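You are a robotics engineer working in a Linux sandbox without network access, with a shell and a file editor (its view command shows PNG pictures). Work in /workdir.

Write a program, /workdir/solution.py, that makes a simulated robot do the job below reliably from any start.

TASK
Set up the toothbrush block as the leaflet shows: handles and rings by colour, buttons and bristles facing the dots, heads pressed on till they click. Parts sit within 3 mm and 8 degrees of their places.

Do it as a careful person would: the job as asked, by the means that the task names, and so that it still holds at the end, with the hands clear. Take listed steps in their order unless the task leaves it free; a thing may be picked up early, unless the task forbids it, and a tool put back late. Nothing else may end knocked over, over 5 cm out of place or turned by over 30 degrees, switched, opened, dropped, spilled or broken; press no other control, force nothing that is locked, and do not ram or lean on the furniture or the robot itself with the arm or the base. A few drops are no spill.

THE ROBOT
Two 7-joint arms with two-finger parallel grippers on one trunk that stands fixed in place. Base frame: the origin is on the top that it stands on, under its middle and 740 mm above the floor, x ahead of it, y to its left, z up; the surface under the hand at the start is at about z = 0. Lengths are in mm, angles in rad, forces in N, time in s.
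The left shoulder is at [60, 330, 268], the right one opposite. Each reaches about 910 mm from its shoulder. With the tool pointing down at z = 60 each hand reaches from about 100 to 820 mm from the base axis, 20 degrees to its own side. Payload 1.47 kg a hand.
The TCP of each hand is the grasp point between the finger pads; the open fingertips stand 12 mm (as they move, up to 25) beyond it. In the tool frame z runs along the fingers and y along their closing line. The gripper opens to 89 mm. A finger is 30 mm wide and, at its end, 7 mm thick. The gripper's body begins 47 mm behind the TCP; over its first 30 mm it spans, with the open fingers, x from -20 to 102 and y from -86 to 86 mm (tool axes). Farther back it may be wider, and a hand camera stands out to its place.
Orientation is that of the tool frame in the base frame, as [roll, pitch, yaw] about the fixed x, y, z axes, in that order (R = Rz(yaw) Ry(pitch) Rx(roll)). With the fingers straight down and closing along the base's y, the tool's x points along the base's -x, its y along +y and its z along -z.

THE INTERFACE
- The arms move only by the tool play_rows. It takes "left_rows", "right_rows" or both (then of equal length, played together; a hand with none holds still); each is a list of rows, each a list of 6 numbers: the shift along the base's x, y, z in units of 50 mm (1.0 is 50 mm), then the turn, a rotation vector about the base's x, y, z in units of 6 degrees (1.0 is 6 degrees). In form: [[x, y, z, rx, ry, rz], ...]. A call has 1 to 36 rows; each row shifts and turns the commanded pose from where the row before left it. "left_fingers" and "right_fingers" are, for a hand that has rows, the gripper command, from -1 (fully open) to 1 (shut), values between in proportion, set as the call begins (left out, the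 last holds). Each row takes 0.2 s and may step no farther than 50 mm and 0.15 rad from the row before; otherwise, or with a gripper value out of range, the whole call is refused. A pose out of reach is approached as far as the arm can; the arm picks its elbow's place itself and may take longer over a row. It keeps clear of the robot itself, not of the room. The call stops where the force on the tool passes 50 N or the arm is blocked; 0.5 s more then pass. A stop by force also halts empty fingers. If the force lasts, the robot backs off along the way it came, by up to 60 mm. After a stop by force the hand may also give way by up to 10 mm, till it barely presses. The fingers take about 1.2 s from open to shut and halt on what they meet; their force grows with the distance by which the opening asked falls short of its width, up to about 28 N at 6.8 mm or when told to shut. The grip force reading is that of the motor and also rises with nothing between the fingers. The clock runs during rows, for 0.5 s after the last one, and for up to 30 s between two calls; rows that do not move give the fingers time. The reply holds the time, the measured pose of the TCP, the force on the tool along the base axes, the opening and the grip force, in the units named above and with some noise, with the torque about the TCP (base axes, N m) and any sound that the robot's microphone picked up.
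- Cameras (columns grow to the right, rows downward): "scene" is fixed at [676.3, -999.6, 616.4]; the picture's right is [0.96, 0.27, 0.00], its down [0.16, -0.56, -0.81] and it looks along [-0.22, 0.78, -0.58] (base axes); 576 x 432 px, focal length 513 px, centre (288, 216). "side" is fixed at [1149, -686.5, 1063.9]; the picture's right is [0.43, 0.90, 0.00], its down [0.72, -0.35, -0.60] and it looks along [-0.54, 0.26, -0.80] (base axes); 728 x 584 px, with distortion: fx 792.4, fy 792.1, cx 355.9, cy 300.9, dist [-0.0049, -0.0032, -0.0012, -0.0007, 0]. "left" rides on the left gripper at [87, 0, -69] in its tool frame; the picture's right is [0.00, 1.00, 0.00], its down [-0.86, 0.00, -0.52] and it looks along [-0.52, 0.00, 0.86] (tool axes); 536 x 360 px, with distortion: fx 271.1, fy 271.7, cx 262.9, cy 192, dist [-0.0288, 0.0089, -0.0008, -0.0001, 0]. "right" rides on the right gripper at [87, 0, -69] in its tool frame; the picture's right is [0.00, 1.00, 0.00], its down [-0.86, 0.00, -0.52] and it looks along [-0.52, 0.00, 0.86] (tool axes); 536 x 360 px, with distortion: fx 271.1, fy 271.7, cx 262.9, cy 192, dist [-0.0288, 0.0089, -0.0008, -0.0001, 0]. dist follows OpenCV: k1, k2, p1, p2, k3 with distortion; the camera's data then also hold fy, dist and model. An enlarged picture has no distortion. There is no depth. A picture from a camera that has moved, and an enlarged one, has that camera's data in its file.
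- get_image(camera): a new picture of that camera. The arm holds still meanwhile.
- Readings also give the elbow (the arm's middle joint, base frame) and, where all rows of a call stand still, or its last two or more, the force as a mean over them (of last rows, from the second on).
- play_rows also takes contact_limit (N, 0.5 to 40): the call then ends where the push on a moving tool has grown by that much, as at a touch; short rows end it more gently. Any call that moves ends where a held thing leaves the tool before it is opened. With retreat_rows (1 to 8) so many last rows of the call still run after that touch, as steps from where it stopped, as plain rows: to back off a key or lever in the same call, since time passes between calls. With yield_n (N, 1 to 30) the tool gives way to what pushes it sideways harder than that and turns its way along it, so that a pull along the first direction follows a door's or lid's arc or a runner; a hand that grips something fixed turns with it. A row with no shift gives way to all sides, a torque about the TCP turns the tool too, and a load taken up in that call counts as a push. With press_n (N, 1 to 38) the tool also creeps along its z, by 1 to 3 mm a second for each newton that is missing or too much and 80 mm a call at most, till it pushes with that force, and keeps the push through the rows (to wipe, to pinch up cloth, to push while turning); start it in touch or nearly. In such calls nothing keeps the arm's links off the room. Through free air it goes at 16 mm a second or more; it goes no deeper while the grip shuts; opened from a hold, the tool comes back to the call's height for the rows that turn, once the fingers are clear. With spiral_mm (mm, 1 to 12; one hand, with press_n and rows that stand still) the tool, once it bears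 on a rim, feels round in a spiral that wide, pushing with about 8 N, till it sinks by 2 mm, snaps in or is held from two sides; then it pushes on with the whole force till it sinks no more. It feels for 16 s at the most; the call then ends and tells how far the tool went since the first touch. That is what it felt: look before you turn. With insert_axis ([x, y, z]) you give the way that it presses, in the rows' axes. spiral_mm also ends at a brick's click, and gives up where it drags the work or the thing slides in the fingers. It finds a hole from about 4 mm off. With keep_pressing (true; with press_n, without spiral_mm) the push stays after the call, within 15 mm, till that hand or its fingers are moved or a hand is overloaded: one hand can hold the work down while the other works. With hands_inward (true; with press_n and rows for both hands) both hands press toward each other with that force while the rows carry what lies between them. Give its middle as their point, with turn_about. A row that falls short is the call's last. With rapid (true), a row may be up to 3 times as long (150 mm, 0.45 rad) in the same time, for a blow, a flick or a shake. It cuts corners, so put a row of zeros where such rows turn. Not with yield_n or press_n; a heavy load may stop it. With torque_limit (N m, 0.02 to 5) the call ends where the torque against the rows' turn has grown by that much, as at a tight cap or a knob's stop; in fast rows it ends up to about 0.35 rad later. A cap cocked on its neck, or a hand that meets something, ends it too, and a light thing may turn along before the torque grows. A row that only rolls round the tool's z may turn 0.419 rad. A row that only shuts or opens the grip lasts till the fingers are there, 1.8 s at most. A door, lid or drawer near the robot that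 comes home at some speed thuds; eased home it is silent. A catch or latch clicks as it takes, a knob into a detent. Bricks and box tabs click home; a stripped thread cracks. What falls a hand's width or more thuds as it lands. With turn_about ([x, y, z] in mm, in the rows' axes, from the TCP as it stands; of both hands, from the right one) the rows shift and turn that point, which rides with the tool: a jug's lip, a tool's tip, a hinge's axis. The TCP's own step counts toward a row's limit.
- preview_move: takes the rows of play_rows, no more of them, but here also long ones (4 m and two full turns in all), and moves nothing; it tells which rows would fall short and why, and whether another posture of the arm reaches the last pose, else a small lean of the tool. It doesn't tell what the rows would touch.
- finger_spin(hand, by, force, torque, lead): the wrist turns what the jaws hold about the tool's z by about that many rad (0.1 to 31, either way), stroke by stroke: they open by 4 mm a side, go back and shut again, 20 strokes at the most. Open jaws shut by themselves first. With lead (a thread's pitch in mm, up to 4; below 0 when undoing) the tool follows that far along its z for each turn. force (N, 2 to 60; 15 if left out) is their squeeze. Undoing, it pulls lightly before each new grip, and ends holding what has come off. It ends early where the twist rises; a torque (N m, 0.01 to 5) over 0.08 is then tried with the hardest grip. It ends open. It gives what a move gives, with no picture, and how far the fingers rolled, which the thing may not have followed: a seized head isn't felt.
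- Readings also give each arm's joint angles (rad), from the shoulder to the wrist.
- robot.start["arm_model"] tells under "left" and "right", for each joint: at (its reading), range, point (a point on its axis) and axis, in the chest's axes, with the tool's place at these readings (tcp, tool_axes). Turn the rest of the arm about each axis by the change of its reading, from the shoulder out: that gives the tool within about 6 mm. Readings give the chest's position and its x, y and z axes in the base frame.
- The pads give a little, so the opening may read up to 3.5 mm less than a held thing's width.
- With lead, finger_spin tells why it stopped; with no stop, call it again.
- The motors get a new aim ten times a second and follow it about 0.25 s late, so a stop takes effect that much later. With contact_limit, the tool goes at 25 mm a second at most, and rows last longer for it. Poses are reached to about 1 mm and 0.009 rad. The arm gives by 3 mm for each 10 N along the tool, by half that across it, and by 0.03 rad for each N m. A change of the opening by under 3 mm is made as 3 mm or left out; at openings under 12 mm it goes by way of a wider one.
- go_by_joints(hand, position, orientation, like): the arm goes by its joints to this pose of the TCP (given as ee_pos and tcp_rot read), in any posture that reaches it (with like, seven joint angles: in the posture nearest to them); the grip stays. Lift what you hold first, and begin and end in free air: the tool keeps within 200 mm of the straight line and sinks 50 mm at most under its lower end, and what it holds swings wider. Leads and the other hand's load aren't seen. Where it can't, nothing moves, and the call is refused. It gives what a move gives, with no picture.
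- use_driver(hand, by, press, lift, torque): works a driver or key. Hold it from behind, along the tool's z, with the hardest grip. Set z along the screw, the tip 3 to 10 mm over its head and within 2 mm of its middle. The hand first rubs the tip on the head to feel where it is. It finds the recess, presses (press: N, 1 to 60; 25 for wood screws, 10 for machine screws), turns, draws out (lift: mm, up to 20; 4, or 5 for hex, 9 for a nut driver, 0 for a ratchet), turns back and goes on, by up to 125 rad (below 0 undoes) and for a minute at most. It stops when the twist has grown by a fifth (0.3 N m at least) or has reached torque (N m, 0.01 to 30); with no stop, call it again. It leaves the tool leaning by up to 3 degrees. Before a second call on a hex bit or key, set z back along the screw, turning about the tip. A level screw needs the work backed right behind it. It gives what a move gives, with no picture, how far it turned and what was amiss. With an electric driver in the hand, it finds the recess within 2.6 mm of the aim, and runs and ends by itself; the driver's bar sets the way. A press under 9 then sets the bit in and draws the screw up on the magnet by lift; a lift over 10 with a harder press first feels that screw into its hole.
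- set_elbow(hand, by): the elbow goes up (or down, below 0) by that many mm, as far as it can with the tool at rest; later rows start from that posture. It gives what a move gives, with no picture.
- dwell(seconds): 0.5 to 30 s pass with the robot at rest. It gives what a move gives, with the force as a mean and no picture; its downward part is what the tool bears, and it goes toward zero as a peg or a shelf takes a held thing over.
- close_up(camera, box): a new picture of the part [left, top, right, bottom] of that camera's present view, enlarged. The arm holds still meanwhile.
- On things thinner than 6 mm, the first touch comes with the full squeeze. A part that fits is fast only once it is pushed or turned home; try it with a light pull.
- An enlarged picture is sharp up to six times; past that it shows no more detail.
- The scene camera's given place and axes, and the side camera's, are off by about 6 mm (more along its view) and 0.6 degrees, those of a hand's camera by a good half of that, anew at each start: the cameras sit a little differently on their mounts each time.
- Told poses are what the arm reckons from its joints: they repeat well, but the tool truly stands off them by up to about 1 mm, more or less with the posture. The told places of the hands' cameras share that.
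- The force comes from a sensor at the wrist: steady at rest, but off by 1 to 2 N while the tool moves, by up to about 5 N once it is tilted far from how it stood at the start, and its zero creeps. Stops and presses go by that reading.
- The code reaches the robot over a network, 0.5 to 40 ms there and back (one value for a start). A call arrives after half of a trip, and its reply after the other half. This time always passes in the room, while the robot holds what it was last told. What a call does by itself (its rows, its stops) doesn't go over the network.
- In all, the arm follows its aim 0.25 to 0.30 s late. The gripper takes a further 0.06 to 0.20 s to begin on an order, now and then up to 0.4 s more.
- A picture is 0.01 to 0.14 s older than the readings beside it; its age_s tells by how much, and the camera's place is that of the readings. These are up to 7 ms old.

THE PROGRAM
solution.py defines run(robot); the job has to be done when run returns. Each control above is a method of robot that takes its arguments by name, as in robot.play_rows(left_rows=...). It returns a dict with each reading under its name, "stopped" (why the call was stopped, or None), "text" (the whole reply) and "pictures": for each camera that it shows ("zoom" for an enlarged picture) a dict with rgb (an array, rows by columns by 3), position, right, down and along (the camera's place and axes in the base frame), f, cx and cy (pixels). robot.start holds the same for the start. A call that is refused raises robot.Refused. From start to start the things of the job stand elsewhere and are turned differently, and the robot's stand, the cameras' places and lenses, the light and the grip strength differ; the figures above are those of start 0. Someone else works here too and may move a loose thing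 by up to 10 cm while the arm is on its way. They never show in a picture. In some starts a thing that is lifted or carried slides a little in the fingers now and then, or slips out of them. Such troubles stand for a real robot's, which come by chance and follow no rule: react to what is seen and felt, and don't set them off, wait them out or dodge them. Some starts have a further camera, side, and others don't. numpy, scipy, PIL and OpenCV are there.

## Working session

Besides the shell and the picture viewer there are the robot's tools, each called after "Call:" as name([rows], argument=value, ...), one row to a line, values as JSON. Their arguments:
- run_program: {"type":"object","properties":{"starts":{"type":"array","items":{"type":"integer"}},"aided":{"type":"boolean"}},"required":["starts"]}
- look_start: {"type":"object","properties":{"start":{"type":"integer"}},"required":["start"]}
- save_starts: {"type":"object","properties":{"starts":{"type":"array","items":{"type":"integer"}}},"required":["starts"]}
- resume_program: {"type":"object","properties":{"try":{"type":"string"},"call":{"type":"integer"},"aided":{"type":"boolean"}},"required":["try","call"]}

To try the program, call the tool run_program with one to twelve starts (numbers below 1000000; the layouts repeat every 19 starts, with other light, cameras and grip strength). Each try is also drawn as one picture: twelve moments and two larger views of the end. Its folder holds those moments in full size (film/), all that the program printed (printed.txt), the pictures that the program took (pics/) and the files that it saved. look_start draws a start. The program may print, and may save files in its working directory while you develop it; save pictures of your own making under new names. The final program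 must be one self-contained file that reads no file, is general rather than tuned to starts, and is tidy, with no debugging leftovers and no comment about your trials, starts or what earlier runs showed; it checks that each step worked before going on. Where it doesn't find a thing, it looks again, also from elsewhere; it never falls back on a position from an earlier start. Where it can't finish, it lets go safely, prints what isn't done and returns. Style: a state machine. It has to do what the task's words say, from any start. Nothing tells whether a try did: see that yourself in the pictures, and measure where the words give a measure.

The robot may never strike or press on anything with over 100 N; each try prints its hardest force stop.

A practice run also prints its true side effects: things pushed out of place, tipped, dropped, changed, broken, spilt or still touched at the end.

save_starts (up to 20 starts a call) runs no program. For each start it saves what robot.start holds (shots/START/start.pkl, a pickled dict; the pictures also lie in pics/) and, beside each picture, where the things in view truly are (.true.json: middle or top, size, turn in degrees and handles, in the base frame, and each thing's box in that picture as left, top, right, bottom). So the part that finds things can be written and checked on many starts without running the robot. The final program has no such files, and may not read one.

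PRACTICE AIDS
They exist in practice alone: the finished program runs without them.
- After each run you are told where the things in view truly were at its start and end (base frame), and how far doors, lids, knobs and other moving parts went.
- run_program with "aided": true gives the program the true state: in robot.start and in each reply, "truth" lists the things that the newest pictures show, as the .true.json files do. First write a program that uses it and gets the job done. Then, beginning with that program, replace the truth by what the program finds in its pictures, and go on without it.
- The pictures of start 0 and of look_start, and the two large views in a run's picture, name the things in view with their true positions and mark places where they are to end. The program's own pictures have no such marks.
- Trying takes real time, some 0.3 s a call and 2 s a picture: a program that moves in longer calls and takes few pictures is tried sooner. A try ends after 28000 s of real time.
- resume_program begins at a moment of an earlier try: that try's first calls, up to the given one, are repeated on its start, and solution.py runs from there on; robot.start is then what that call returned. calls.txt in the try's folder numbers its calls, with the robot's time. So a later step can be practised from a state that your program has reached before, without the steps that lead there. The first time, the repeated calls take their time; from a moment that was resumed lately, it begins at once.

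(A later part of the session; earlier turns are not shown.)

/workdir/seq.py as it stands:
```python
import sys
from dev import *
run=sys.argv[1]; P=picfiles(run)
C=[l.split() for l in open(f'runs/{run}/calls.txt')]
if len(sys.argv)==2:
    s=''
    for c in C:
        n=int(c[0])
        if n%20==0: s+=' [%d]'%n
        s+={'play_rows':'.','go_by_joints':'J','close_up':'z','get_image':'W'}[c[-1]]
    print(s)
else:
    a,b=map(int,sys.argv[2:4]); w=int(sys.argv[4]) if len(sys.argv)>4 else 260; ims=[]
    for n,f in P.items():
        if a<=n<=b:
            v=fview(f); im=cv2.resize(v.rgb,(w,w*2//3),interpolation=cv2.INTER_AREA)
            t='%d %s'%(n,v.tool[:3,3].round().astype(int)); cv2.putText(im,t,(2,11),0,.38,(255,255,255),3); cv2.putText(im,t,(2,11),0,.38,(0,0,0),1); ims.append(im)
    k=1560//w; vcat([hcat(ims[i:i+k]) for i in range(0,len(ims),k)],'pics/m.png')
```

View /workdir/pics/m1.png

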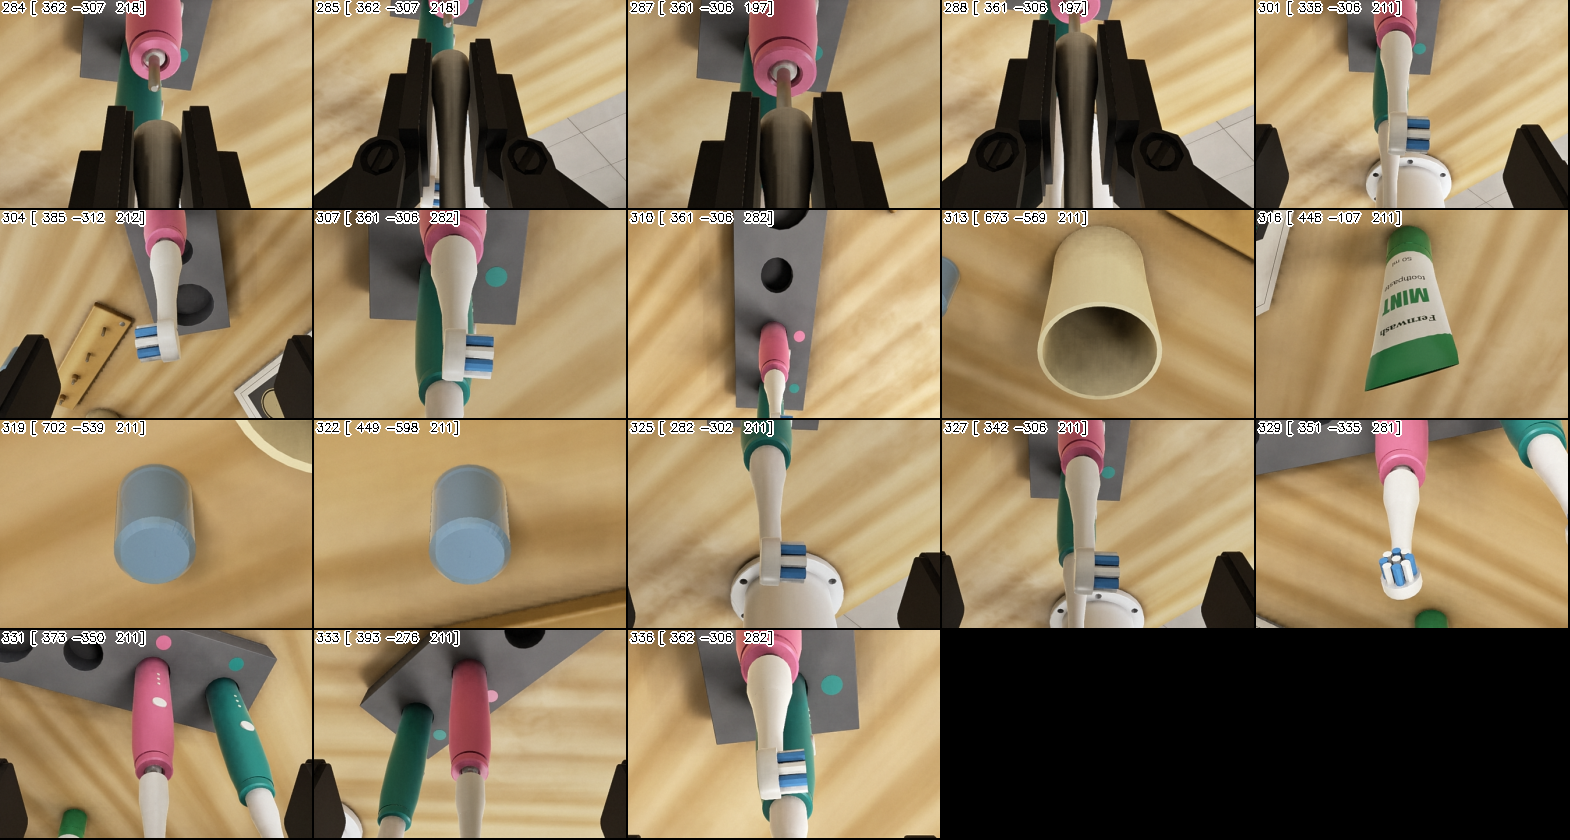

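View /workdir/pics/m2.png

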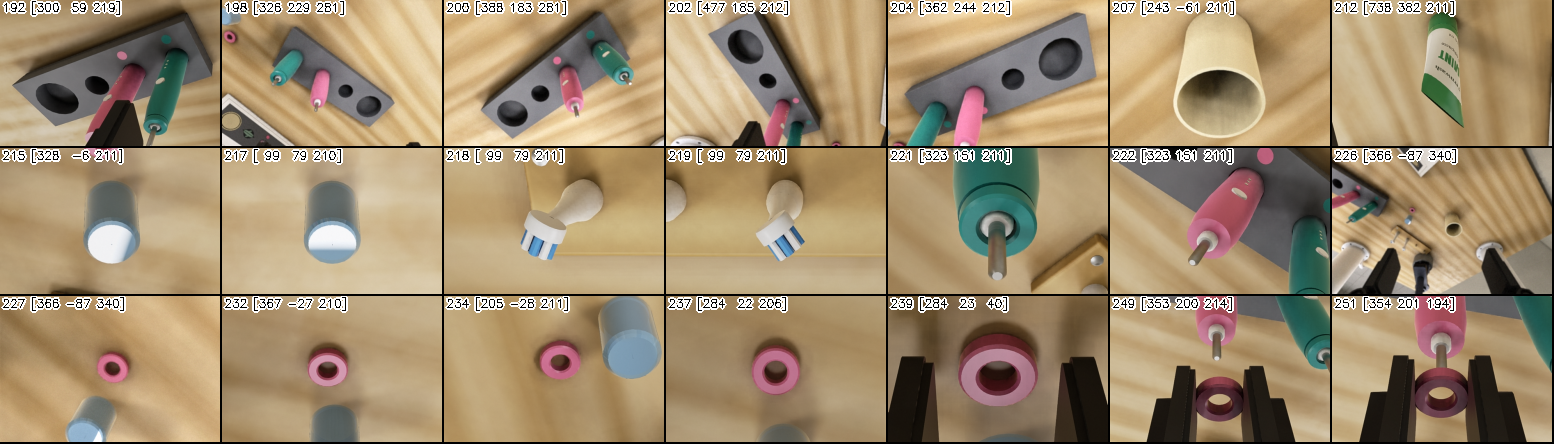

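View /workdir/pics/m.png

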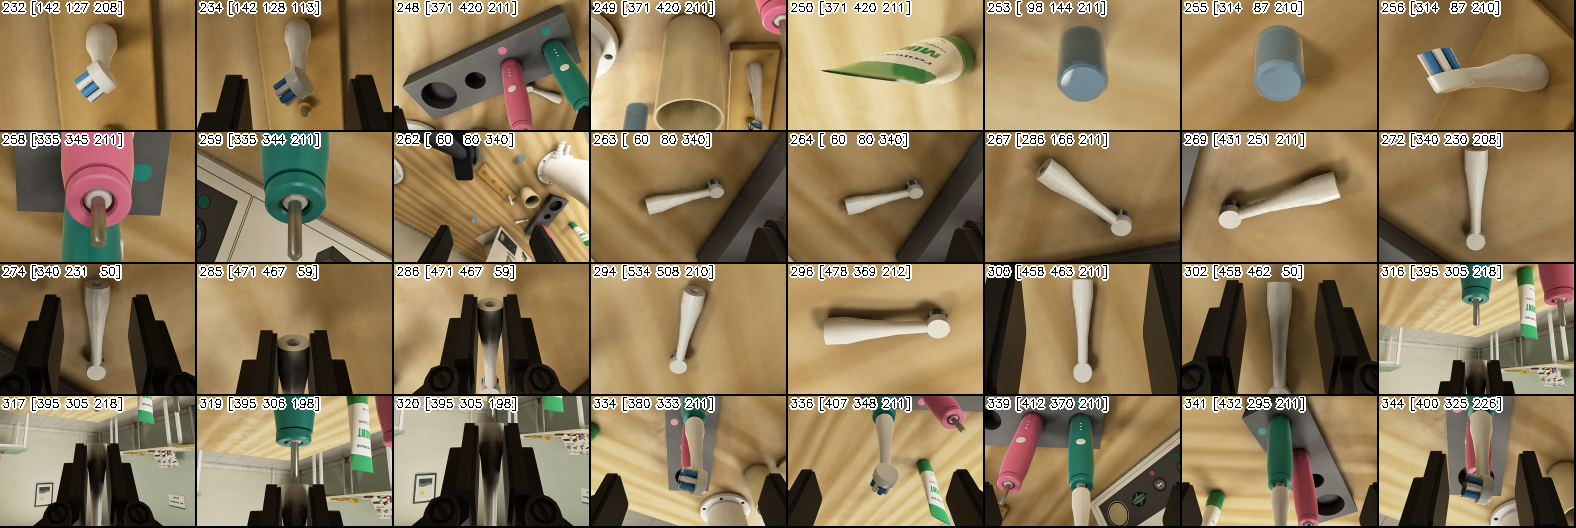

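Call:
run_program(starts=[106,107,108,109,110,111,112,113,114,115,116,117])

```text
start 106: the program ran to its end; ended at 914 s after 526 calls; force stops 0; side effects: none; picture: runs/035_start106/film.png
truly, at the start (base frame, mm): toothbrush block middle [287.0, -203.0, 15.0], turned 152.0 degrees; teal toothbrush handle middle [187.0, 9.0, 79.0], turned -38.0 degrees; teal marker ring middle [459.0, -378.0, 3.0], turned 173.0 degrees; brush cover middle [664.0, -324.0, 18.0], turned 59.0 degrees; pink toothbrush handle middle [95.0, -15.0, 79.0], turned -82.0 degrees; pink marker ring middle [368.0, -532.0, 3.0], turned -34.0 degrees; brush cover middle [492.0, -211.0, 18.0], turned -147.0 degrees; rinsing beaker middle [265.0, -455.0, 43.0], turned 56.0 degrees; mint toothpaste tube middle [125.0, 122.0, 65.0], turned -117.0 degrees; brush head middle [399.0, -386.0, 44.0], turned -75.0 degrees; brush head middle [435.0, -422.0, 44.0], turned -10.0 degrees; leaflet middle [510.0, -30.0, 133.0], turned -46.0 degrees
truly, at the end (base frame, mm): toothbrush block middle [287.0, -203.0, 15.0], turned 152.0 degrees; teal toothbrush handle middle [372.0, -249.0, 86.0], turned 153.0 degrees; teal marker ring middle [372.0, -250.0, 142.0], turned -33.0 degrees; brush cover middle [318.0, -220.0, 198.0], turned 49.0 degrees; pink toothbrush handle middle [318.0, -220.0, 86.0], turned 150.0 degrees; pink marker ring middle [318.0, -220.0, 142.0], turned 15.0 degrees; brush cover middle [372.0, -250.0, 198.0], turned -36.0 degrees; rinsing beaker middle [209.0, -163.0, 50.0], turned -123.0 degrees; mint toothpaste tube middle [267.0, -192.0, 72.0], turned -27.0 degrees; brush head middle [318.0, -219.0, 179.0], turned 153.0 degrees; brush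 head middle [373.0, -249.0, 179.0], turned 151.0 degrees; leaflet middle [510.0, -30.0, 133.0], turned -46.0 degrees
The block is set up.

start 107: the program ran to its end; ended at 1274 s after 716 calls; force stops 0; side effects: none; picture: runs/035_start107/film.png
truly, at the start (base frame, mm): toothbrush block middle [352.0, -176.0, 15.0], turned -110.0 degrees; teal toothbrush handle middle [177.0, -137.0, 79.0], turned -28.0 degrees; teal marker ring middle [391.0, -420.0, 3.0], turned 25.0 degrees; brush cover middle [552.0, -240.0, 18.0], turned -154.0 degrees; pink toothbrush handle middle [125.0, 20.0, 79.0], turned -84.0 degrees; pink marker ring middle [598.0, -481.0, 13.0], turned -154.0 degrees; brush cover middle [285.0, -352.0, 18.0], turned -150.0 degrees; rinsing beaker middle [757.0, -433.0, 43.0], turned 54.0 degrees; mint toothpaste tube middle [112.0, -50.0, 65.0], turned -50.0 degrees; brush head middle [470.0, -385.0, 44.0], turned -75.0 degrees; brush head middle [506.0, -421.0, 44.0], turned -10.0 degrees; leaflet middle [584.0, 14.0, 133.0], turned -47.0 degrees
truly, at the end (base frame, mm): toothbrush block middle [352.0, -176.0, 15.0], turned -110.0 degrees; teal toothbrush handle middle [386.0, -84.0, 86.0], turned -112.0 degrees; teal marker ring middle [386.0, -84.0, 142.0], turned 21.0 degrees; brush cover middle [386.0, -84.0, 199.0], turned -128.0 degrees; pink toothbrush handle middle [366.0, -142.0, 86.0], turned -111.0 degrees; pink marker ring middle [366.0, -142.0, 142.0], turned -156.0 degrees; brush cover middle [366.0, -142.0, 198.0], turned -82.0 degrees; rinsing beaker middle [322.0, -259.0, 50.0], turned 165.0 degrees; mint toothpaste tube middle [346.0, -197.0, 72.0], turned -110.0 degrees; brush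 head middle [385.0, -83.0, 179.0], turned -112.0 degrees; brush head middle [365.0, -142.0, 179.0], turned -111.0 degrees; leaflet middle [584.0, 14.0, 133.0], turned -47.0 degrees
PLACE: the teal handle does not go into its seat
MEASURE: the teal handle is not where it was expected
The block is set up.

start 108: the program ran to its end; ended at 1344 s after 806 calls; force stops 0; side effects: none; picture: runs/035_start108/film.png
truly, at the start (base frame, mm): toothbrush block middle [332.0, -217.0, 15.0], turned -44.0 degrees; teal toothbrush handle middle [175.0, -222.0, 79.0], turned -37.0 degrees; teal marker ring middle [417.0, -376.0, 3.0], turned -29.0 degrees; brush cover middle [657.0, -600.0, 18.0], turned -93.0 degrees; pink toothbrush handle middle [288.0, -9.0, 79.0], turned -84.0 degrees; pink marker ring middle [640.0, -481.0, 3.0], turned 90.0 degrees; brush cover middle [429.0, -98.0, 18.0], turned -43.0 degrees; rinsing beaker middle [666.0, -276.0, 43.0], turned -46.0 degrees; mint toothpaste tube middle [213.0, 92.0, 65.0], turned -175.0 degrees; brush head middle [470.0, -385.0, 44.0], turned -75.0 degrees; brush head middle [506.0, -421.0, 44.0], turned -10.0 degrees; leaflet middle [571.0, 19.0, 133.0], turned -45.0 degrees
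truly, at the end (base frame, mm): toothbrush block middle [332.0, -217.0, 15.0], turned -44.0 degrees; teal toothbrush handle middle [262.0, -149.0, 86.0], turned -44.0 degrees; teal marker ring middle [262.0, -149.0, 142.0], turned 78.0 degrees; brush cover middle [307.0, -192.0, 198.0], turned -89.0 degrees; pink toothbrush handle middle [306.0, -192.0, 86.0], turned -44.0 degrees; pink marker ring middle [307.0, -191.0, 142.0], turned 96.0 degrees; brush cover middle [262.0, -148.0, 198.0], turned 98.0 degrees; rinsing beaker middle [395.0, -279.0, 50.0], turned -90.0 degrees; mint toothpaste tube middle [348.0, -232.0, 72.0], turned 136.0 degrees; brush head middle [306.0, -193.0, 179.0], turned -44.0 degrees; brush head middle [261.0, -149.0, 179.0], turned -45.0 degrees; leaflet middle [571.0, 19.0, 133.0], turned -45.0 degrees
PICK: the teal ring is not where it was expected
PICK: the teal brush's cover is not where it was expected
PLACE: the teal brush's cover does not go into its seat
The block is set up.

start 109: the program ran to its end; ended at 1142 s after 612 calls; force stops 0; side effects: none; picture: runs/035_start109/film.png
truly, at the start (base frame, mm): toothbrush block middle [322.0, -157.0, 15.0], turned -164.0 degrees; teal toothbrush handle middle [275.0, -23.0, 79.0], turned -44.0 degrees; teal marker ring middle [415.0, -467.0, 3.0], turned 106.0 degrees; brush cover middle [523.0, -550.0, 18.0], turned 69.0 degrees; pink toothbrush handle middle [159.0, -4.0, 79.0], turned -45.0 degrees; pink marker ring middle [559.0, -502.0, 13.0], turned -48.0 degrees; brush cover middle [483.0, -249.0, 18.0], turned -171.0 degrees; rinsing beaker middle [548.0, -319.0, 43.0], turned 64.0 degrees; mint toothpaste tube middle [63.0, -219.0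, 65.0], turned -154.0 degrees; brush head middle [470.0, -385.0, 44.0], turned -75.0 degrees; brush head middle [506.0, -421.0, 44.0], turned -10.0 degrees; leaflet middle [621.0, -31.0, 133.0], turned -41.0 degrees
truly, at the end (base frame, mm): toothbrush block middle [322.0, -157.0, 15.0], turned -164.0 degrees; teal toothbrush handle middle [416.0, -131.0, 86.0], turned -165.0 degrees; teal marker ring middle [417.0, -131.0, 142.0], turned 159.0 degrees; brush cover middle [357.0, -149.0, 198.0], turned 135.0 degrees; pink toothbrush handle middle [357.0, -148.0, 86.0], turned -165.0 degrees; pink marker ring middle [357.0, -147.0, 142.0], turned 138.0 degrees; brush cover middle [416.0, -131.0, 199.0], turned 126.0 degrees; rinsing beaker middle [237.0, -181.0, 50.0], turned -129.0 degrees; mint toothpaste tube middle [300.0, -163.0, 72.0], turned -164.0 degrees; brush head middle [357.0, -147.0, 179.0], turned -165.0 degrees; brush head middle [416.0, -130.0, 179.0], turned -165.0 degrees; leaflet middle [621.0, -31.0, 133.0], turned -41.0 degrees
PICK: the teal ring is not where it was expected
The block is set up.

start 110: the program ran to its end; ended at 1462 s after 847 calls; force stops 0; side effects: none; picture: runs/035_start110/film.png
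truly, at the start (base frame, mm): toothbrush block middle [412.0, 294.0, 15.0], turned 125.0 degrees; teal toothbrush handle middle [430.0, 418.0, 79.0], turned -101.0 degrees; brush cover middle [208.0, 302.0, 18.0], turned -57.0 degrees; pink toothbrush handle middle [440.0, 489.0, 79.0], turned -163.0 degrees; pink marker ring middle [27.0, 109.0, 3.0], turned 75.0 degrees; brush cover middle [149.0, -57.0, 18.0], turned 103.0 degrees; rinsing beaker middle [189.0, -122.0, 43.0], turned 38.0 degrees; mint toothpaste tube middle [611.0, 323.0, 65.0], turned 116.0 degrees; brush head middle [180.0, 96.0, 44.0], turned -165.0 degrees; brush head middle [144.0, 60.0, 44.0], turned -100.0 degrees; leaflet middle [574.0, 18.0, 133.0], turned -122.0 degrees
truly, at the end (base frame, mm): toothbrush block middle [412.0, 294.0, 15.0], turned 125.0 degrees; teal toothbrush handle middle [469.0, 214.0, 86.0], turned 126.0 degrees; teal marker ring middle [470.0, 213.0, 142.0], turned 16.0 degrees; brush cover middle [468.0, 213.0, 198.0], turned -59.0 degrees; pink toothbrush handle middle [433.0, 264.0, 86.0], turned 126.0 degrees; pink marker ring middle [433.0, 264.0, 142.0], turned 41.0 degrees; brush cover middle [434.0, 265.0, 198.0], turned 110.0 degrees; rinsing beaker middle [361.0, 366.0, 50.0], turned -118.0 degrees; mint toothpaste tube middle [400.0, 312.0, 72.0], turned 126.0 degrees; brush head middle [434.0, 265.0, 179.0], turned 128.0 degrees; brush head middle [470.0, 214.0, 179.0], turned 127.0 degrees; leaflet middle [574.0, 18.0, 133.0], turned -122.0 degrees
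PICK: the teal brush's head is not where it was expected
PLACE: the pink brush's head is not where it was expected
PLACE: the tube does not go into its seat
The block is set up.

start 111: the program ran to its end; ended at 925 s after 518 calls; force stops 0; side effects: none; picture: runs/035_start111/film.png
truly, at the start (base frame, mm): toothbrush block middle [428.0, -243.0, 15.0], turned -47.0 degrees; teal toothbrush handle middle [229.0, -249.0, 79.0], turned -48.0 degrees; teal marker ring middle [480.0, -523.0, 3.0], turned -93.0 degrees; brush cover middle [271.0, -345.0, 18.0], turned -2.0 degrees; pink toothbrush handle middle [142.0, -156.0, 79.0], turned -49.0 degrees; pink marker ring middle [710.0, -592.0, 3.0], turned 67.0 degrees; brush cover middle [520.0, -218.0, 18.0], turned -56.0 degrees; rinsing beaker middle [646.0, -432.0, 43.0], turned 24.0 degrees; mint toothpaste tube middle [248.0, -41.0, 65.0], turned -173.0 degrees; brush head middle [505.0, -421.0, 44.0], turned -75.0 degrees; brush head middle [541.0, -457.0, 44.0], turned -10.0 degrees; leaflet middle [670.0, -97.0, 133.0], turned -55.0 degrees
truly, at the end (base frame, mm): toothbrush block middle [428.0, -243.0, 15.0], turned -47.0 degrees; teal toothbrush handle middle [362.0, -171.0, 86.0], turned -47.0 degrees; teal marker ring middle [362.0, -171.0, 142.0], turned -61.0 degrees; brush cover middle [405.0, -216.0, 198.0], turned -20.0 degrees; pink toothbrush handle middle [405.0, -217.0, 86.0], turned -47.0 degrees; pink marker ring middle [404.0, -217.0, 142.0], turned -121.0 degrees; brush cover middle [363.0, -171.0, 198.0], turned -113.0 degrees; rinsing beaker middle [489.0, -308.0, 50.0], turned -12.0 degrees; mint toothpaste tube middle [444.0, -259.0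, 72.0], turned 133.0 degrees; brush head middle [361.0, -172.0, 179.0], turned -47.0 degrees; brush head middle [404.0, -217.0, 179.0], turned -48.0 degrees; leaflet middle [670.0, -97.0, 133.0], turned -55.0 degrees
The block is set up.

start 112: the program ran to its end; ended at 1722 s after 684 calls; force stops 0; side effects: none; picture: runs/035_start112/film.png
truly, at the start (base frame, mm): toothbrush block middle [328.0, -269.0, 15.0], turned 29.0 degrees; teal toothbrush handle middle [142.0, -245.0, 79.0], turned -51.0 degrees; teal marker ring middle [446.0, -533.0, 3.0], turned 9.0 degrees; brush cover middle [397.0, -453.0, 18.0], turned -9.0 degrees; pink toothbrush handle middle [174.0, -91.0, 79.0], turned -74.0 degrees; pink marker ring middle [671.0, -509.0, 3.0], turned 47.0 degrees; brush cover middle [647.0, -243.0, 18.0], turned 27.0 degrees; rinsing beaker middle [738.0, -397.0, 43.0], turned -173.0 degrees; mint toothpaste tube middle [92.0, 71.0, 65.0], turned -126.0 degrees; brush head middle [470.0, -456.0, 44.0], turned -75.0 degrees; brush head middle [506.0, -492.0, 44.0], turned -10.0 degrees; leaflet middle [507.0, -23.0, 133.0], turned -36.0 degrees
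truly, at the end (base frame, mm): toothbrush block middle [328.0, -269.0, 15.0], turned 29.0 degrees; teal toothbrush handle middle [243.0, -317.0, 86.0], turned 31.0 degrees; teal marker ring middle [243.0, -317.0, 142.0], turned 128.0 degrees; brush cover middle [243.0, -318.0, 198.0], turned 4.0 degrees; pink toothbrush handle middle [296.0, -287.0, 86.0], turned 30.0 degrees; pink marker ring middle [297.0, -287.0, 142.0], turned 77.0 degrees; brush cover middle [296.0, -287.0, 198.0], turned 85.0 degrees; rinsing beaker middle [404.0, -226.0, 50.0], turned 84.0 degrees; mint toothpaste tube middle [347.0, -257.0, 72.0], turned -150.0 degrees; brush head middle [297.0, -288.0, 179.0], turned 29.0 degrees; brush head middle [243.0, -318.0, 179.0], turned 32.0 degrees; leaflet middle [507.0, -23.0, 133.0], turned -36.0 degrees
MEASURE: the beaker is not where it was expected
The block is set up.

start 113: the program ran to its end; ended at 943 s after 519 calls; force stops 0; side effects: none; picture: runs/035_start113/film.png
truly, at the start (base frame, mm): toothbrush block middle [290.0, -219.0, 15.0], turned 4.0 degrees; teal toothbrush handle middle [259.0, 21.0, 79.0], turned -6.0 degrees; teal marker ring middle [556.0, -318.0, 3.0], turned -80.0 degrees; brush cover middle [424.0, -503.0, 18.0], turned 169.0 degrees; pink toothbrush handle middle [87.0, -134.0, 79.0], turned -46.0 degrees; pink marker ring middle [655.0, -511.0, 3.0], turned -124.0 degrees; brush cover middle [689.0, -318.0, 18.0], turned 107.0 degrees; rinsing beaker middle [486.0, -609.0, 43.0], turned -170.0 degrees; mint toothpaste tube middle [126.0, 23.0, 65.0], turned 143.0 degrees; brush head middle [434.0, -350.0, 44.0], turned -75.0 degrees; brush head middle [470.0, -386.0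, 44.0], turned -10.0 degrees; leaflet middle [552.0, -84.0, 133.0], turned -44.0 degrees
truly, at the end (base frame, mm): toothbrush block middle [290.0, -219.0, 15.0], turned 4.0 degrees; teal toothbrush handle middle [192.0, -226.0, 86.0], turned 3.0 degrees; teal marker ring middle [192.0, -226.0, 142.0], turned -27.0 degrees; brush cover middle [192.0, -225.0, 198.0], turned -129.0 degrees; pink toothbrush handle middle [254.0, -221.0, 86.0], turned 5.0 degrees; pink marker ring middle [254.0, -221.0, 142.0], turned -70.0 degrees; brush cover middle [254.0, -221.0, 198.0], turned -177.0 degrees; rinsing beaker middle [378.0, -212.0, 50.0], turned -135.0 degrees; mint toothpaste tube middle [311.0, -217.0, 72.0], turned 4.0 degrees; brush head middle [254.0, -222.0, 179.0], turned 5.0 degrees; brush head middle [192.0, -227.0, 179.0], turned 2.0 degrees; leaflet middle [552.0, -84.0, 133.0], turned -44.0 degrees
The block is set up.

start 114: the program ran to its end; ended at 971 s after 519 calls; force stops 0; side effects: none; picture: runs/035_start114/film.png
truly, at the start (base frame, mm): toothbrush block middle [425.0, -259.0, 15.0], turned -46.0 degrees; teal toothbrush handle middle [275.0, -232.0, 79.0], turned -19.0 degrees; teal marker ring middle [673.0, -488.0, 3.0], turned -168.0 degrees; brush cover middle [617.0, -299.0, 18.0], turned -72.0 degrees; pink toothbrush handle middle [178.0, -194.0, 79.0], turned -92.0 degrees; pink marker ring middle [703.0, -529.0, 3.0], turned 134.0 degrees; brush cover middle [749.0, -458.0, 18.0], turned 25.0 degrees; rinsing beaker middle [318.0, -379.0, 43.0], turned -4.0 degrees; mint toothpaste tube middle [442.0, -113.0, 65.0], turned -166.0 degrees; brush head middle [505.0, -421.0, 44.0], turned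 -75.0 degrees; brush head middle [541.0, -457.0, 44.0], turned -10.0 degrees; leaflet middle [599.0, -25.0, 133.0], turned -46.0 degrees
truly, at the end (base frame, mm): toothbrush block middle [425.0, -259.0, 15.0], turned -46.0 degrees; teal toothbrush handle middle [357.0, -189.0, 86.0], turned -46.0 degrees; teal marker ring middle [357.0, -189.0, 142.0], turned -104.0 degrees; brush cover middle [400.0, -233.0, 198.0], turned -90.0 degrees; pink toothbrush handle middle [400.0, -233.0, 86.0], turned -47.0 degrees; pink marker ring middle [399.0, -233.0, 142.0], turned 169.0 degrees; brush cover middle [357.0, -189.0, 199.0], turned 29.0 degrees; rinsing beaker middle [487.0, -323.0, 50.0], turned -39.0 degrees; mint toothpaste tube middle [441.0, -275.0, 72.0], turned 134.0 degrees; brush head middle [399.0, -234.0, 179.0], turned -47.0 degrees; brush head middle [357.0, -190.0, 179.0], turned -44.0 degrees; leaflet middle [599.0, -25.0, 133.0], turned -46.0 degrees
The block is set up.

start 115: the program ran to its end; ended at 1669 s after 862 calls; force stops 0; side effects: none; picture: runs/035_start115/film.png
truly, at the start (base frame, mm): toothbrush block middle [262.0, 82.0, 15.0], turned -129.0 degrees; teal toothbrush handle middle [165.0, 242.0, 79.0], turned -33.0 degrees; teal marker ring middle [83.0, -179.0, 3.0], turned -155.0 degrees; brush cover middle [390.0, -181.0, 18.0], turned -14.0 degrees; pink toothbrush handle middle [308.0, 378.0, 79.0], turned -91.0 degrees; pink marker ring middle [143.0, -187.0, 3.0], turned 36.0 degrees; brush cover middle [243.0, -425.0, 18.0], turned -105.0 degrees; rinsing beaker middle [310.0, -329.0, 43.0], turned -100.0 degrees; mint toothpaste tube middle [259.0, 316.0, 65.0], turned 90.0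 degrees; brush head middle [209.0, -155.0, 44.0], turned -120.0 degrees; brush head middle [209.0, -205.0, 44.0], turned -55.0 degrees; leaflet middle [558.0, 59.0, 133.0], turned -92.0 degrees
truly, at the end (base frame, mm): toothbrush block middle [262.0, 82.0, 15.0], turned -129.0 degrees; teal toothbrush handle middle [324.0, 158.0, 86.0], turned -127.0 degrees; teal marker ring middle [324.0, 158.0, 142.0], turned 123.0 degrees; brush cover middle [324.0, 157.0, 199.0], turned 176.0 degrees; pink toothbrush handle middle [285.0, 110.0, 86.0], turned -130.0 degrees; pink marker ring middle [284.0, 110.0, 142.0], turned -23.0 degrees; brush cover middle [285.0, 110.0, 198.0], turned 14.0 degrees; rinsing beaker middle [206.0, 14.0, 50.0], turned 42.0 degrees; mint toothpaste tube middle [247.0, 65.0, 72.0], turned 51.0 degrees; brush head middle [284.0, 111.0, 179.0], turned -129.0 degrees; brush head middle [323.0, 158.0, 179.0], turned -128.0 degrees; leaflet middle [558.0, 59.0, 133.0], turned -92.0 degrees
PICK: the teal brush's cover is not where it was expected
PICK: the beaker is not where it was expected
PICK: the beaker is not where it was expected
The block is set up.

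start 116: the program ran to its end; ended at 1077 s after 612 calls; force stops 0; side effects: none; picture: runs/035_start116/film.png
truly, at the start (base frame, mm): toothbrush block middle [343.0, -192.0, 15.0], turned -180.0 degrees; teal toothbrush handle middle [98.0, -128.0, 79.0], turned -3.0 degrees; teal marker ring middle [533.0, -468.0, 13.0], turned 27.0 degrees; brush cover middle [570.0, -228.0, 18.0], turned 7.0 degrees; pink toothbrush handle middle [109.0, 20.0, 79.0], turned -82.0 degrees; pink marker ring middle [564.0, -369.0, 3.0], turned -98.0 degrees; brush cover middle [477.0, -497.0, 18.0], turned -110.0 degrees; rinsing beaker middle [321.0, -454.0, 43.0], turned -107.0 degrees; mint toothpaste tube middle [188.0, -105.0, 65.0], turned 91.0 degrees; brush head middle [434.0, -350.0, 44.0], turned -75.0 degrees; brush head middle [470.0, -386.0, 44.0], turned -10.0 degrees; leaflet middle [577.0, 20.0, 133.0], turned -54.0 degrees
truly, at the end (base frame, mm): toothbrush block middle [343.0, -192.0, 15.0], turned -180.0 degrees; teal toothbrush handle middle [442.0, -193.0, 86.0], turned 178.0 degrees; teal marker ring middle [442.0, -193.0, 142.0], turned -113.0 degrees; brush cover middle [379.0, -193.0, 198.0], turned 39.0 degrees; pink toothbrush handle middle [379.0, -192.0, 86.0], turned -180.0 degrees; pink marker ring middle [379.0, -192.0, 142.0], turned -88.0 degrees; brush cover middle [442.0, -193.0, 199.0], turned -111.0 degrees; rinsing beaker middle [255.0, -193.0, 50.0], turned 83.0 degrees; mint toothpaste tube middle [321.0, -192.0, 72.0], turned -179.0 degrees; brush head middle [442.0, -192.0, 179.0], turned 179.0 degrees; brush head middle [379.0, -191.0, 179.0], turned -176.0 degrees; leaflet middle [577.0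, 20.0, 133.0], turned -54.0 degrees
PLACE: the teal ring is not where it was expected
PICK: the pink ring is not where it was expected
PLACE: the pink brush's head is not where it was expected
The block is set up.

start 117: the program ran to its end; ended at 1248 s after 731 calls; force stops 0; side effects: none; picture: runs/035_start117/film.png
truly, at the start (base frame, mm): toothbrush block middle [319.0, 182.0, 15.0], turned -112.0 degrees; teal toothbrush handle middle [193.0, 241.0, 79.0], turned -64.0 degrees; teal marker ring middle [90.0, -165.0, 3.0], turned -118.0 degrees; brush cover middle [435.0, -113.0, 18.0], turned -118.0 degrees; pink toothbrush handle middle [227.0, 396.0, 79.0], turned -112.0 degrees; pink marker ring middle [100.0, -214.0, 3.0], turned 7.0 degrees; brush cover middle [321.0, -311.0, 18.0], turned 176.0 degrees; rinsing beaker middle [157.0, 43.0, 43.0], turned 35.0 degrees; mint toothpaste tube middle [241.0, 455.0, 65.0], turned -104.0 degrees; brush head middle [209.0, -55.0, 44.0], turned -120.0 degrees; brush head middle [209.0, -106.0, 44.0], turned -55.0 degrees; leaflet middle [554.0, 268.0, 133.0], turned -88.0 degrees
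truly, at the end (base frame, mm): toothbrush block middle [319.0, 182.0, 15.0], turned -112.0 degrees; teal toothbrush handle middle [357.0, 272.0, 86.0], turned -113.0 degrees; brush cover middle [357.0, 272.0, 198.0], turned -42.0 degrees; pink toothbrush handle middle [334.0, 216.0, 86.0], turned -114.0 degrees; pink marker ring middle [334.0, 216.0, 142.0], turned -86.0 degrees; brush cover middle [333.0, 216.0, 199.0], turned -125.0 degrees; rinsing beaker middle [286.0, 101.0, 50.0], turned -16.0 degrees; mint toothpaste tube middle [310.0, 162.0, 72.0], turned 68.0 degrees; brush head middle [333.0, 216.0, 179.0], turned -113.0 degrees; brush head middle [356.0, 273.0, 179.0], turned -111.0 degrees; leaflet middle [554.0, 268.0, 133.0], turned -88.0 degrees
PLACE: the pink handle does not go into its seat
The block is set up.
```

```bash
cd /workdir && for s in 107 108 110 112 115 116 117; do echo $s; python3 seq.py 035_start$s; done
```

```text
107
..WWWWJJJzJzJzJzJWz [20]zzzzzzzzzzzzzzzzJJWz [40]zzzzzJJWzzzzzJJJWzzz [60]zzzzzzzzzzJJWzJWJJJz [80]JzJzJ.z.z..........J [100].zz.zz.......zz..zz. [120]......zz.....zz..... [140]..zz.......zz....... [160]zz..J.zz......zJJJzJ [180]JJzJJzJJzJzzzJJzJzzJ [200]JzzJJWzJWzJWzJJWzJJJ [220]zJzJzJzJzJ..JzJJzJJz [240]JJzJJzJzzzJJzJzJzJJz [260]JWJWJWJJWzJWzJJWzJJJ [280]zJzJ.z.z......J.zz.z [300]z.......JzJzJzJzJ.z. [320]z......J.zz.zz...... [340]....JzJzJzJzJ.z.z... [360]........J.z.z.....Jz [380]JzJzJJzJ.z.z......J. [400]z.z.....JzJzJzJzJ.z. [420]z..........J.zz.zz.. [440]........JzJzJ.z..... [460]...........JzJzJJzJz [480]JzJzJ.z.z........J.z [500]z.zz...........JzJJz [520]J.z................. [540]....JzJJzJJJzJJzJJzJ [560]zJ.z.z.......J.zz.zz [580]..........JzJJJzJJJz [600]JzJ.z.z.......J.zz.z [620]z..........JzJzJzJzJ [640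].z.z......J.zz.zz... [660]..JzJJzJJJzJzJ.z.z.. [680].....JJ.zz.zz....... [700]...JzJzzzJzJJzz..
108
..WWWWJJJzJzJzJzJWz [20]zzzzzzzzzzzzzzJJWzzz [40]zzzzzJWJJJzJJzJzJzJJ [60].z.z.......J.zz.zz.. [80]......JzJzJzJzJ.z.z. [100].....J.zz.zz.......J [120]zJzJzJzJ.z.z........ [140]....zJJzJJJJzJzJzJzJ [160]JzJJJJzJJzJzzJzJJzzJ [180]WzJzJzJ.z.z.......J. [200]z.z..........JzJzJJz [220]JJzJ.z.z.......JJ.z. [240]z.........JzJzJzJzJ. [260]z.z...........JJ.zz. [280]zz...........JzJzJ.z [300].................... [320]....JzJzJJzJzJzJzJ.z [340].z...........J.zz.zz [360].........JzJJzJ.z... [380].................... [400].....JzJJzJJzJzJzJzJ [420].z.z...........zJzJJ [440]JJzJJJJzJJJzJzJJJJWz [460]JJJJzJzJ.z.z........ [480]...J.zz......JzJzJ.z [500].z.........JJ.zz.zz. [520]......zz.......zz... [540]....zz.......zz..... [560]..zz.......zz...zz.. [580]JJ.zz......JJzJJzJJJ [600]JzJJJJzJJzJJzJJzJzJz [620]zJzJJzJzJzJzJzJ.z.z. [640]..........JJ.zz.zz.. [660]........JJzJJzJJzJzJ [680].z.z........JJ.zz.zz [700]..........JzJJJzJJzJ [720]JzJJ.z.z........JJ.z [740]z.zz.......JzJzJJzJz [760]J.z.z.......JJ.zz.zz [780]..........JzJzzzJzJJ [800]Jzz....
110
..WWWWJJJzJzJzJzJWz [20]zzzzzzzzzzzzzzzJWzzz [40]zzzzJJWzzzzzJJJWzzJW [60]JJJzJzJzJ.z.z....... [80]....J.zz.zz.......Jz [100]JzJzJzJ.z.z......... [120]..J.zz.zz..........J [140]zJzJ.z.z.........JzJ [160]zJJzJzJ.z.z.......JJ [180].z.z.....JzJzJJzJJJz [200]JJJ.z.z.........JJ.z [220].z........JzJzJzJzJ. [240]z.z..........JJzJJJJ [260]JJzJzJzJzJJzJJJJJzJJ [280]JJJzJJJJJzJJzJzzJWzJ [300]zJJzJJ.z.z.......... [320].JJ.zz.zz........... [340]JJzJzJzJzJJ.z....... [360].................JzJ [380]zJJzJzJJzJzJ.z.z.... [400].......J....JzJJJJJz [420]JJJJJzJJJJJzJJJJJzJJ [440]zzJWzJzJzJ.z.z...... [460].J.zz......JzJzJJ.z. [480]z..........J.zz.zz.. [500].........JJzJJJzJJzJ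 [520]JJzJJ.z............. [540].........JzJJzJJzJJJ [560]zJJzJzJ.z.z.......JJ [580].zz.zz..........JzJJ [600]JzJJJzJzJ.z.z....... [620]....JJ.zz.zz......Jz [640]JJzJJzJzJ.z.z....... [660]J.zz.zz......zz..... [680]..zz.......zz....... [700]zz......zz......zz.. [720].....zz..J.zz......J [740]zJJJJJzJJJJJzJJzJJzJ [760]JzJzJ.z.z........J.z [780]z.zz.......JzJzJJzJz [800]J.z.z........JJ.zz.z [820]z.........JzJzzzJzJJ [840]zJJz....
112
..WWWWJJJzJzJzJzJWz [20]zzzzzzzzzzzzzzJWzzzz [40]zJJWzzzzzJJWzzzzzzzz [60]zzzzzJJWzzzzzzzzzzzz [80]JJWzzzzzzzzzzzzJJWzz [100]zzzzzzzzzzJJJJWzzzzz [120]zzzzzzzJJWzzzzzzzzzz [140]zzJJWzzzzzzzzzzzzJJW [160]zzzzzzzzzzzzJJJWzzzz [180]zzzzJWJJJJJzJJzJ.z.z [200]...........JJ.zz.zz. [220].......JzJzJJzJzJzJJ [240]zJ.z.z........J.zz.z [260]z..........JzJzJzJzJ [280].z.z..........JJ.z.z [300].....JzJzJJzJzJ.z.z. [320]......JJ.z.z.....JzJ [340]zJzJzJ.z.z.......JJ. [360]zz.zz...........JzJz [380]J.z................. [400]....JzJzJJzJzJJzJzJ. [420]z.z......J.zz.zz.... [440]....JzJJzJ.z........ [460]................JzJJ [480]zJJzJzJJzJzJ.z.z.... [500]...J.zz.zz.......... [520]JzJJzJJzJJzJ.z.z.... [540].......JJ.zz.zz..... [560].....JzJJJzJJJzJzJ.z [580].z..........JJ.zz.zz [600]..........JzJzJJz... [620].JJzzJJzzJWzzzzJzJzJ [640].z.z.........JJ.zz.z [660]z.........JzJzzzzJJz [680]z....
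115
..WWWWJJzJzJzJzJWzz [20]zzzzzzzzzzzzzzzJWzzz [40]zzzzzJWzzJJJJWJJWJJW [60]JJJWJJWJJJJWzzzzzzzz [80]zzzzJJWJJWzzzzJJJJzJ [100]zJzJzJJWJJJJJJzJzJ.z [120].z.......J.zz.zz.... [140]...JzJzJzJzJzJ.z.z.. [160]....JJ.zz.zz........ [180]..JzJzJzJJzJ.z.z.... [200]..JJ.z.z.....JzJzJJJ [220]JJJJzJzJ.z.z.......J [240]J.z.z.....JJJJJJJzJz [260]JzJzJ.z.z......J.zz. [280]zz...........JzJzJ.z [300].z...............JzJ [320]zJzJzJ.z............ [340].....JzJzJJzJzJJJJJJ [360]JzJzJ.z.z.......JJ.z [380]z.zz...........JJJJJ [400]JJzJJzJ.z........... [420]..............JzJJzJ [440]JzJzJJJJJJJJzJzJ.z.z [460]...............JJJJJ [480]JJzJJJJJJzJJJJJzJJJJ [500]zJJJJJzJzJJJJJJWzzzz [520]zzJJJJJJJzJzJ.z.z... [540].....JJ.zz......JzJz [560]J.z.z.........JJ.zz. [580]zz..........JJzJJzJJ [600]JJJzJzJ.z.z......... [620]..JJ.zz.zz.......... [640]JJJJJJJJzJzJJzJzJ.z. [660]z.......JJ.zz.zz.... [680]......JzJzJJJJJJJzJz [700]J.z.z..........JJJJJ [720]JzzJJzzJJJJJJJWzzzzz [740]zzzzzzzJJJWzzzzJJzJz [760]J.z.z..............J [780]JJJJzzJJzzJJJJJJJWzz [800]zzJzJJzJ.z.z........ [820].JJJJ.zz.zz......... [840].JJJJJJJJzJzzzzJzJz. [860]...
116
..WWWWJJJzJzJzJzJWz [20]zzzzzzzzzJWzzJWzJJWJ [40]JJzJzJ.z.z......JJ.z [60]z.zz........JzJzJJzJ [80]JzJ.z.z.........JJ.z [100]z.zz..........JzJzJz [120]JzJ.z.z......J..zzJz [140]JJzJzzzzJzzJWzzzJzJz [160]J.z.z.......J.z.z... [180]..JzJzJzJzJ.z.z....z [200]zJJzJJzJzzzJzzJWzJzJ [220]zJ.z.z...........J.z [240].z..........JzJzJzJz [260]J.z.z......J.zz.zz.. [280].....JzJzJ.z........ [300].........JzJzJzJzJzJ [320]zJ.z.z......J....zzJ [340]JzJJzJzJzzJJWzzzzJzJ [360]zJJ.z.z...........JJ [380].zz.zz...........JzJ [400]JzJJzJJJzJ.z........ [420].................... [440]JzJJzJJzJJJzJJzJzJ.z [460].z...........J.zz.zz [480].....JzJJzJJzJzJ.z.z [500]........JJ.zz.zz.... [520].JzJJzJJzJzJ.z.z....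 [540]...J.zz.zz........Jz [560]JJzJJzJzJ.z.z....... [580]JJ.zz.zz..........Jz [600]JzzzzJJzz....
117
..WWWWJJJzJzJzJzJWz [20]zzzzzzzzzzzzzzzJJWzz [40]zzzJJWzzzzzzJJJJzJzJ [60]zJzJWJJJJJzJzJJzJJ.z [80].z.......J.zz.zz.... [100]....JzJzJzJzJzJ.z.z. [120].......J.zz.zz...... [140].zz...zz.......zz... [160]....zz.......zz..... [180]..zz.......zz..J.zz. [200].....JJzJzJJJzJJJJJz [220]JzzzJJzzJJJJJJzJzJzJ [240]zJWJWJWJJzJzJzJ.z.z. [260].......J.zz.zz...... [280]....JzJzJJzJJzJJJ.z. [300]z.......JJ.z.z...... [320]....JzJzJJzJzJJJJJJJ [340].z.z.........JJ.z.z. [360].........JJJJJJJJzJz [380]JzJzJ.z.z........JJ. [400]zz.zz......JzJzJ.z.. [420].................... [440]..JzJzJJzJzJJzJzJ.z. [460]z......J.zz.zz...... [480].....JzJJzJJ.z.z.... [500]...........JzJJzJJzJ [520]JzJ.z............... [540]JzJJzJJzJJzJJzJJzJ.z [560].z........JJ.zz.zz.. [580]........JzJJzJJJJJzJ [600]JzJ.z.z..........JJ. [620]zz.zz..........JJJJJ [640]JJJzJJJzJJzJzJ.z.z.. [660]....JJJ.zz.zz....... [680]...JzJzJzJzJ.z.z.... [700].....J.zz.zz.....JzJ [720]zzzzJJzz....
```

```bash
cd /workdir && python3 seq.py 035_start107 79 302 156; cp pics/m.png pics/m1.png;  python3 seq.py 035_start117 104 275 195
```

```text
(no output)
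```

View /workdir/pics/m1.png

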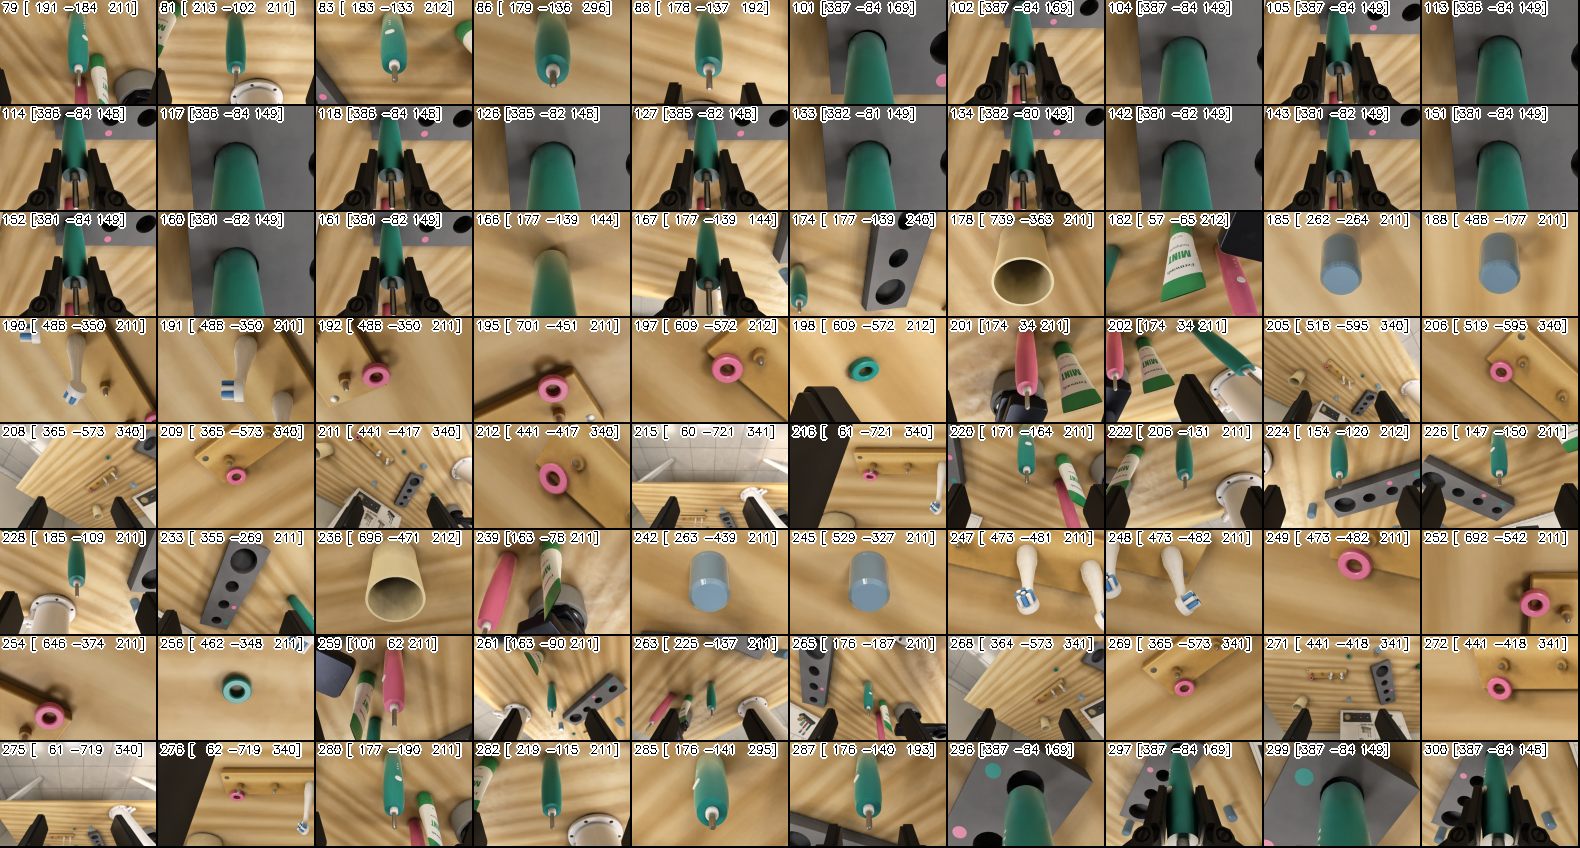

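View /workdir/pics/m.png

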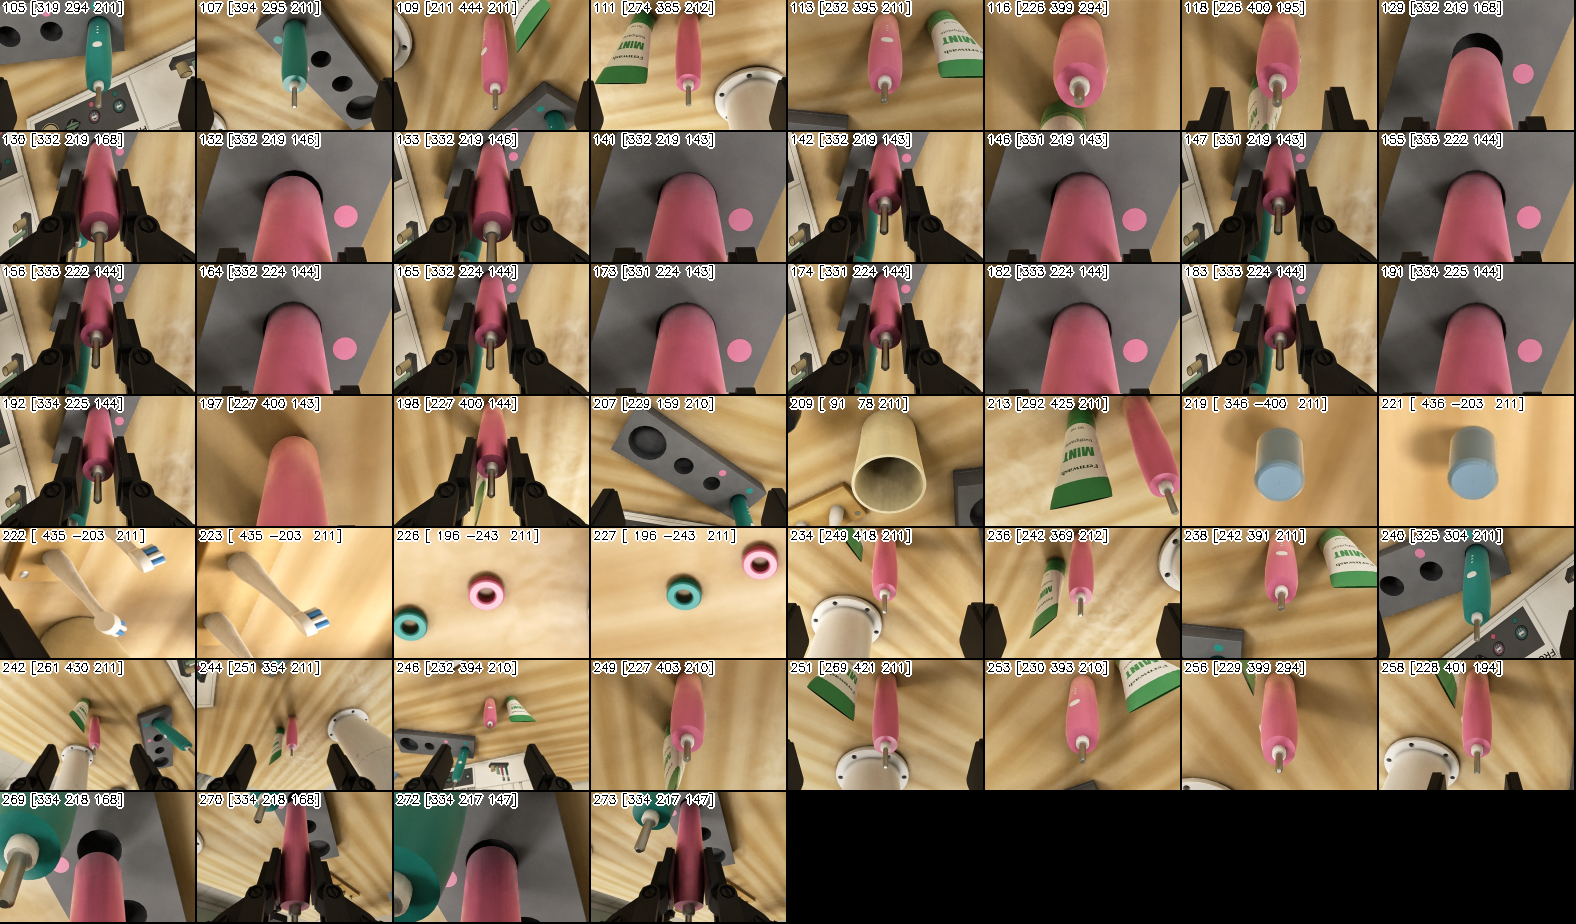

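```bash
cd /workdir && python3 seq.py 035_start108 418 590 195; cp pics/m.png pics/m1.png;  python3 seq.py 035_start110 648 735 195; cp pics/m.png pics/m2.png; python3 seq.py 035_start115 695 830 156; cp pics/m.png pics/m3.png; python3 -c "
import cv2,numpy as np
a=[cv2.imread('pics/m%d.png'%i) for i in (1,2,3)]; w=max(x.shape[1] for x in a)
cv2.imwrite('pics/m.png',np.vstack([np.pad(x,((0,8),(0,w-x.shape[1]),(0,0))) for x in a]))"
```

```text
(no output)
```

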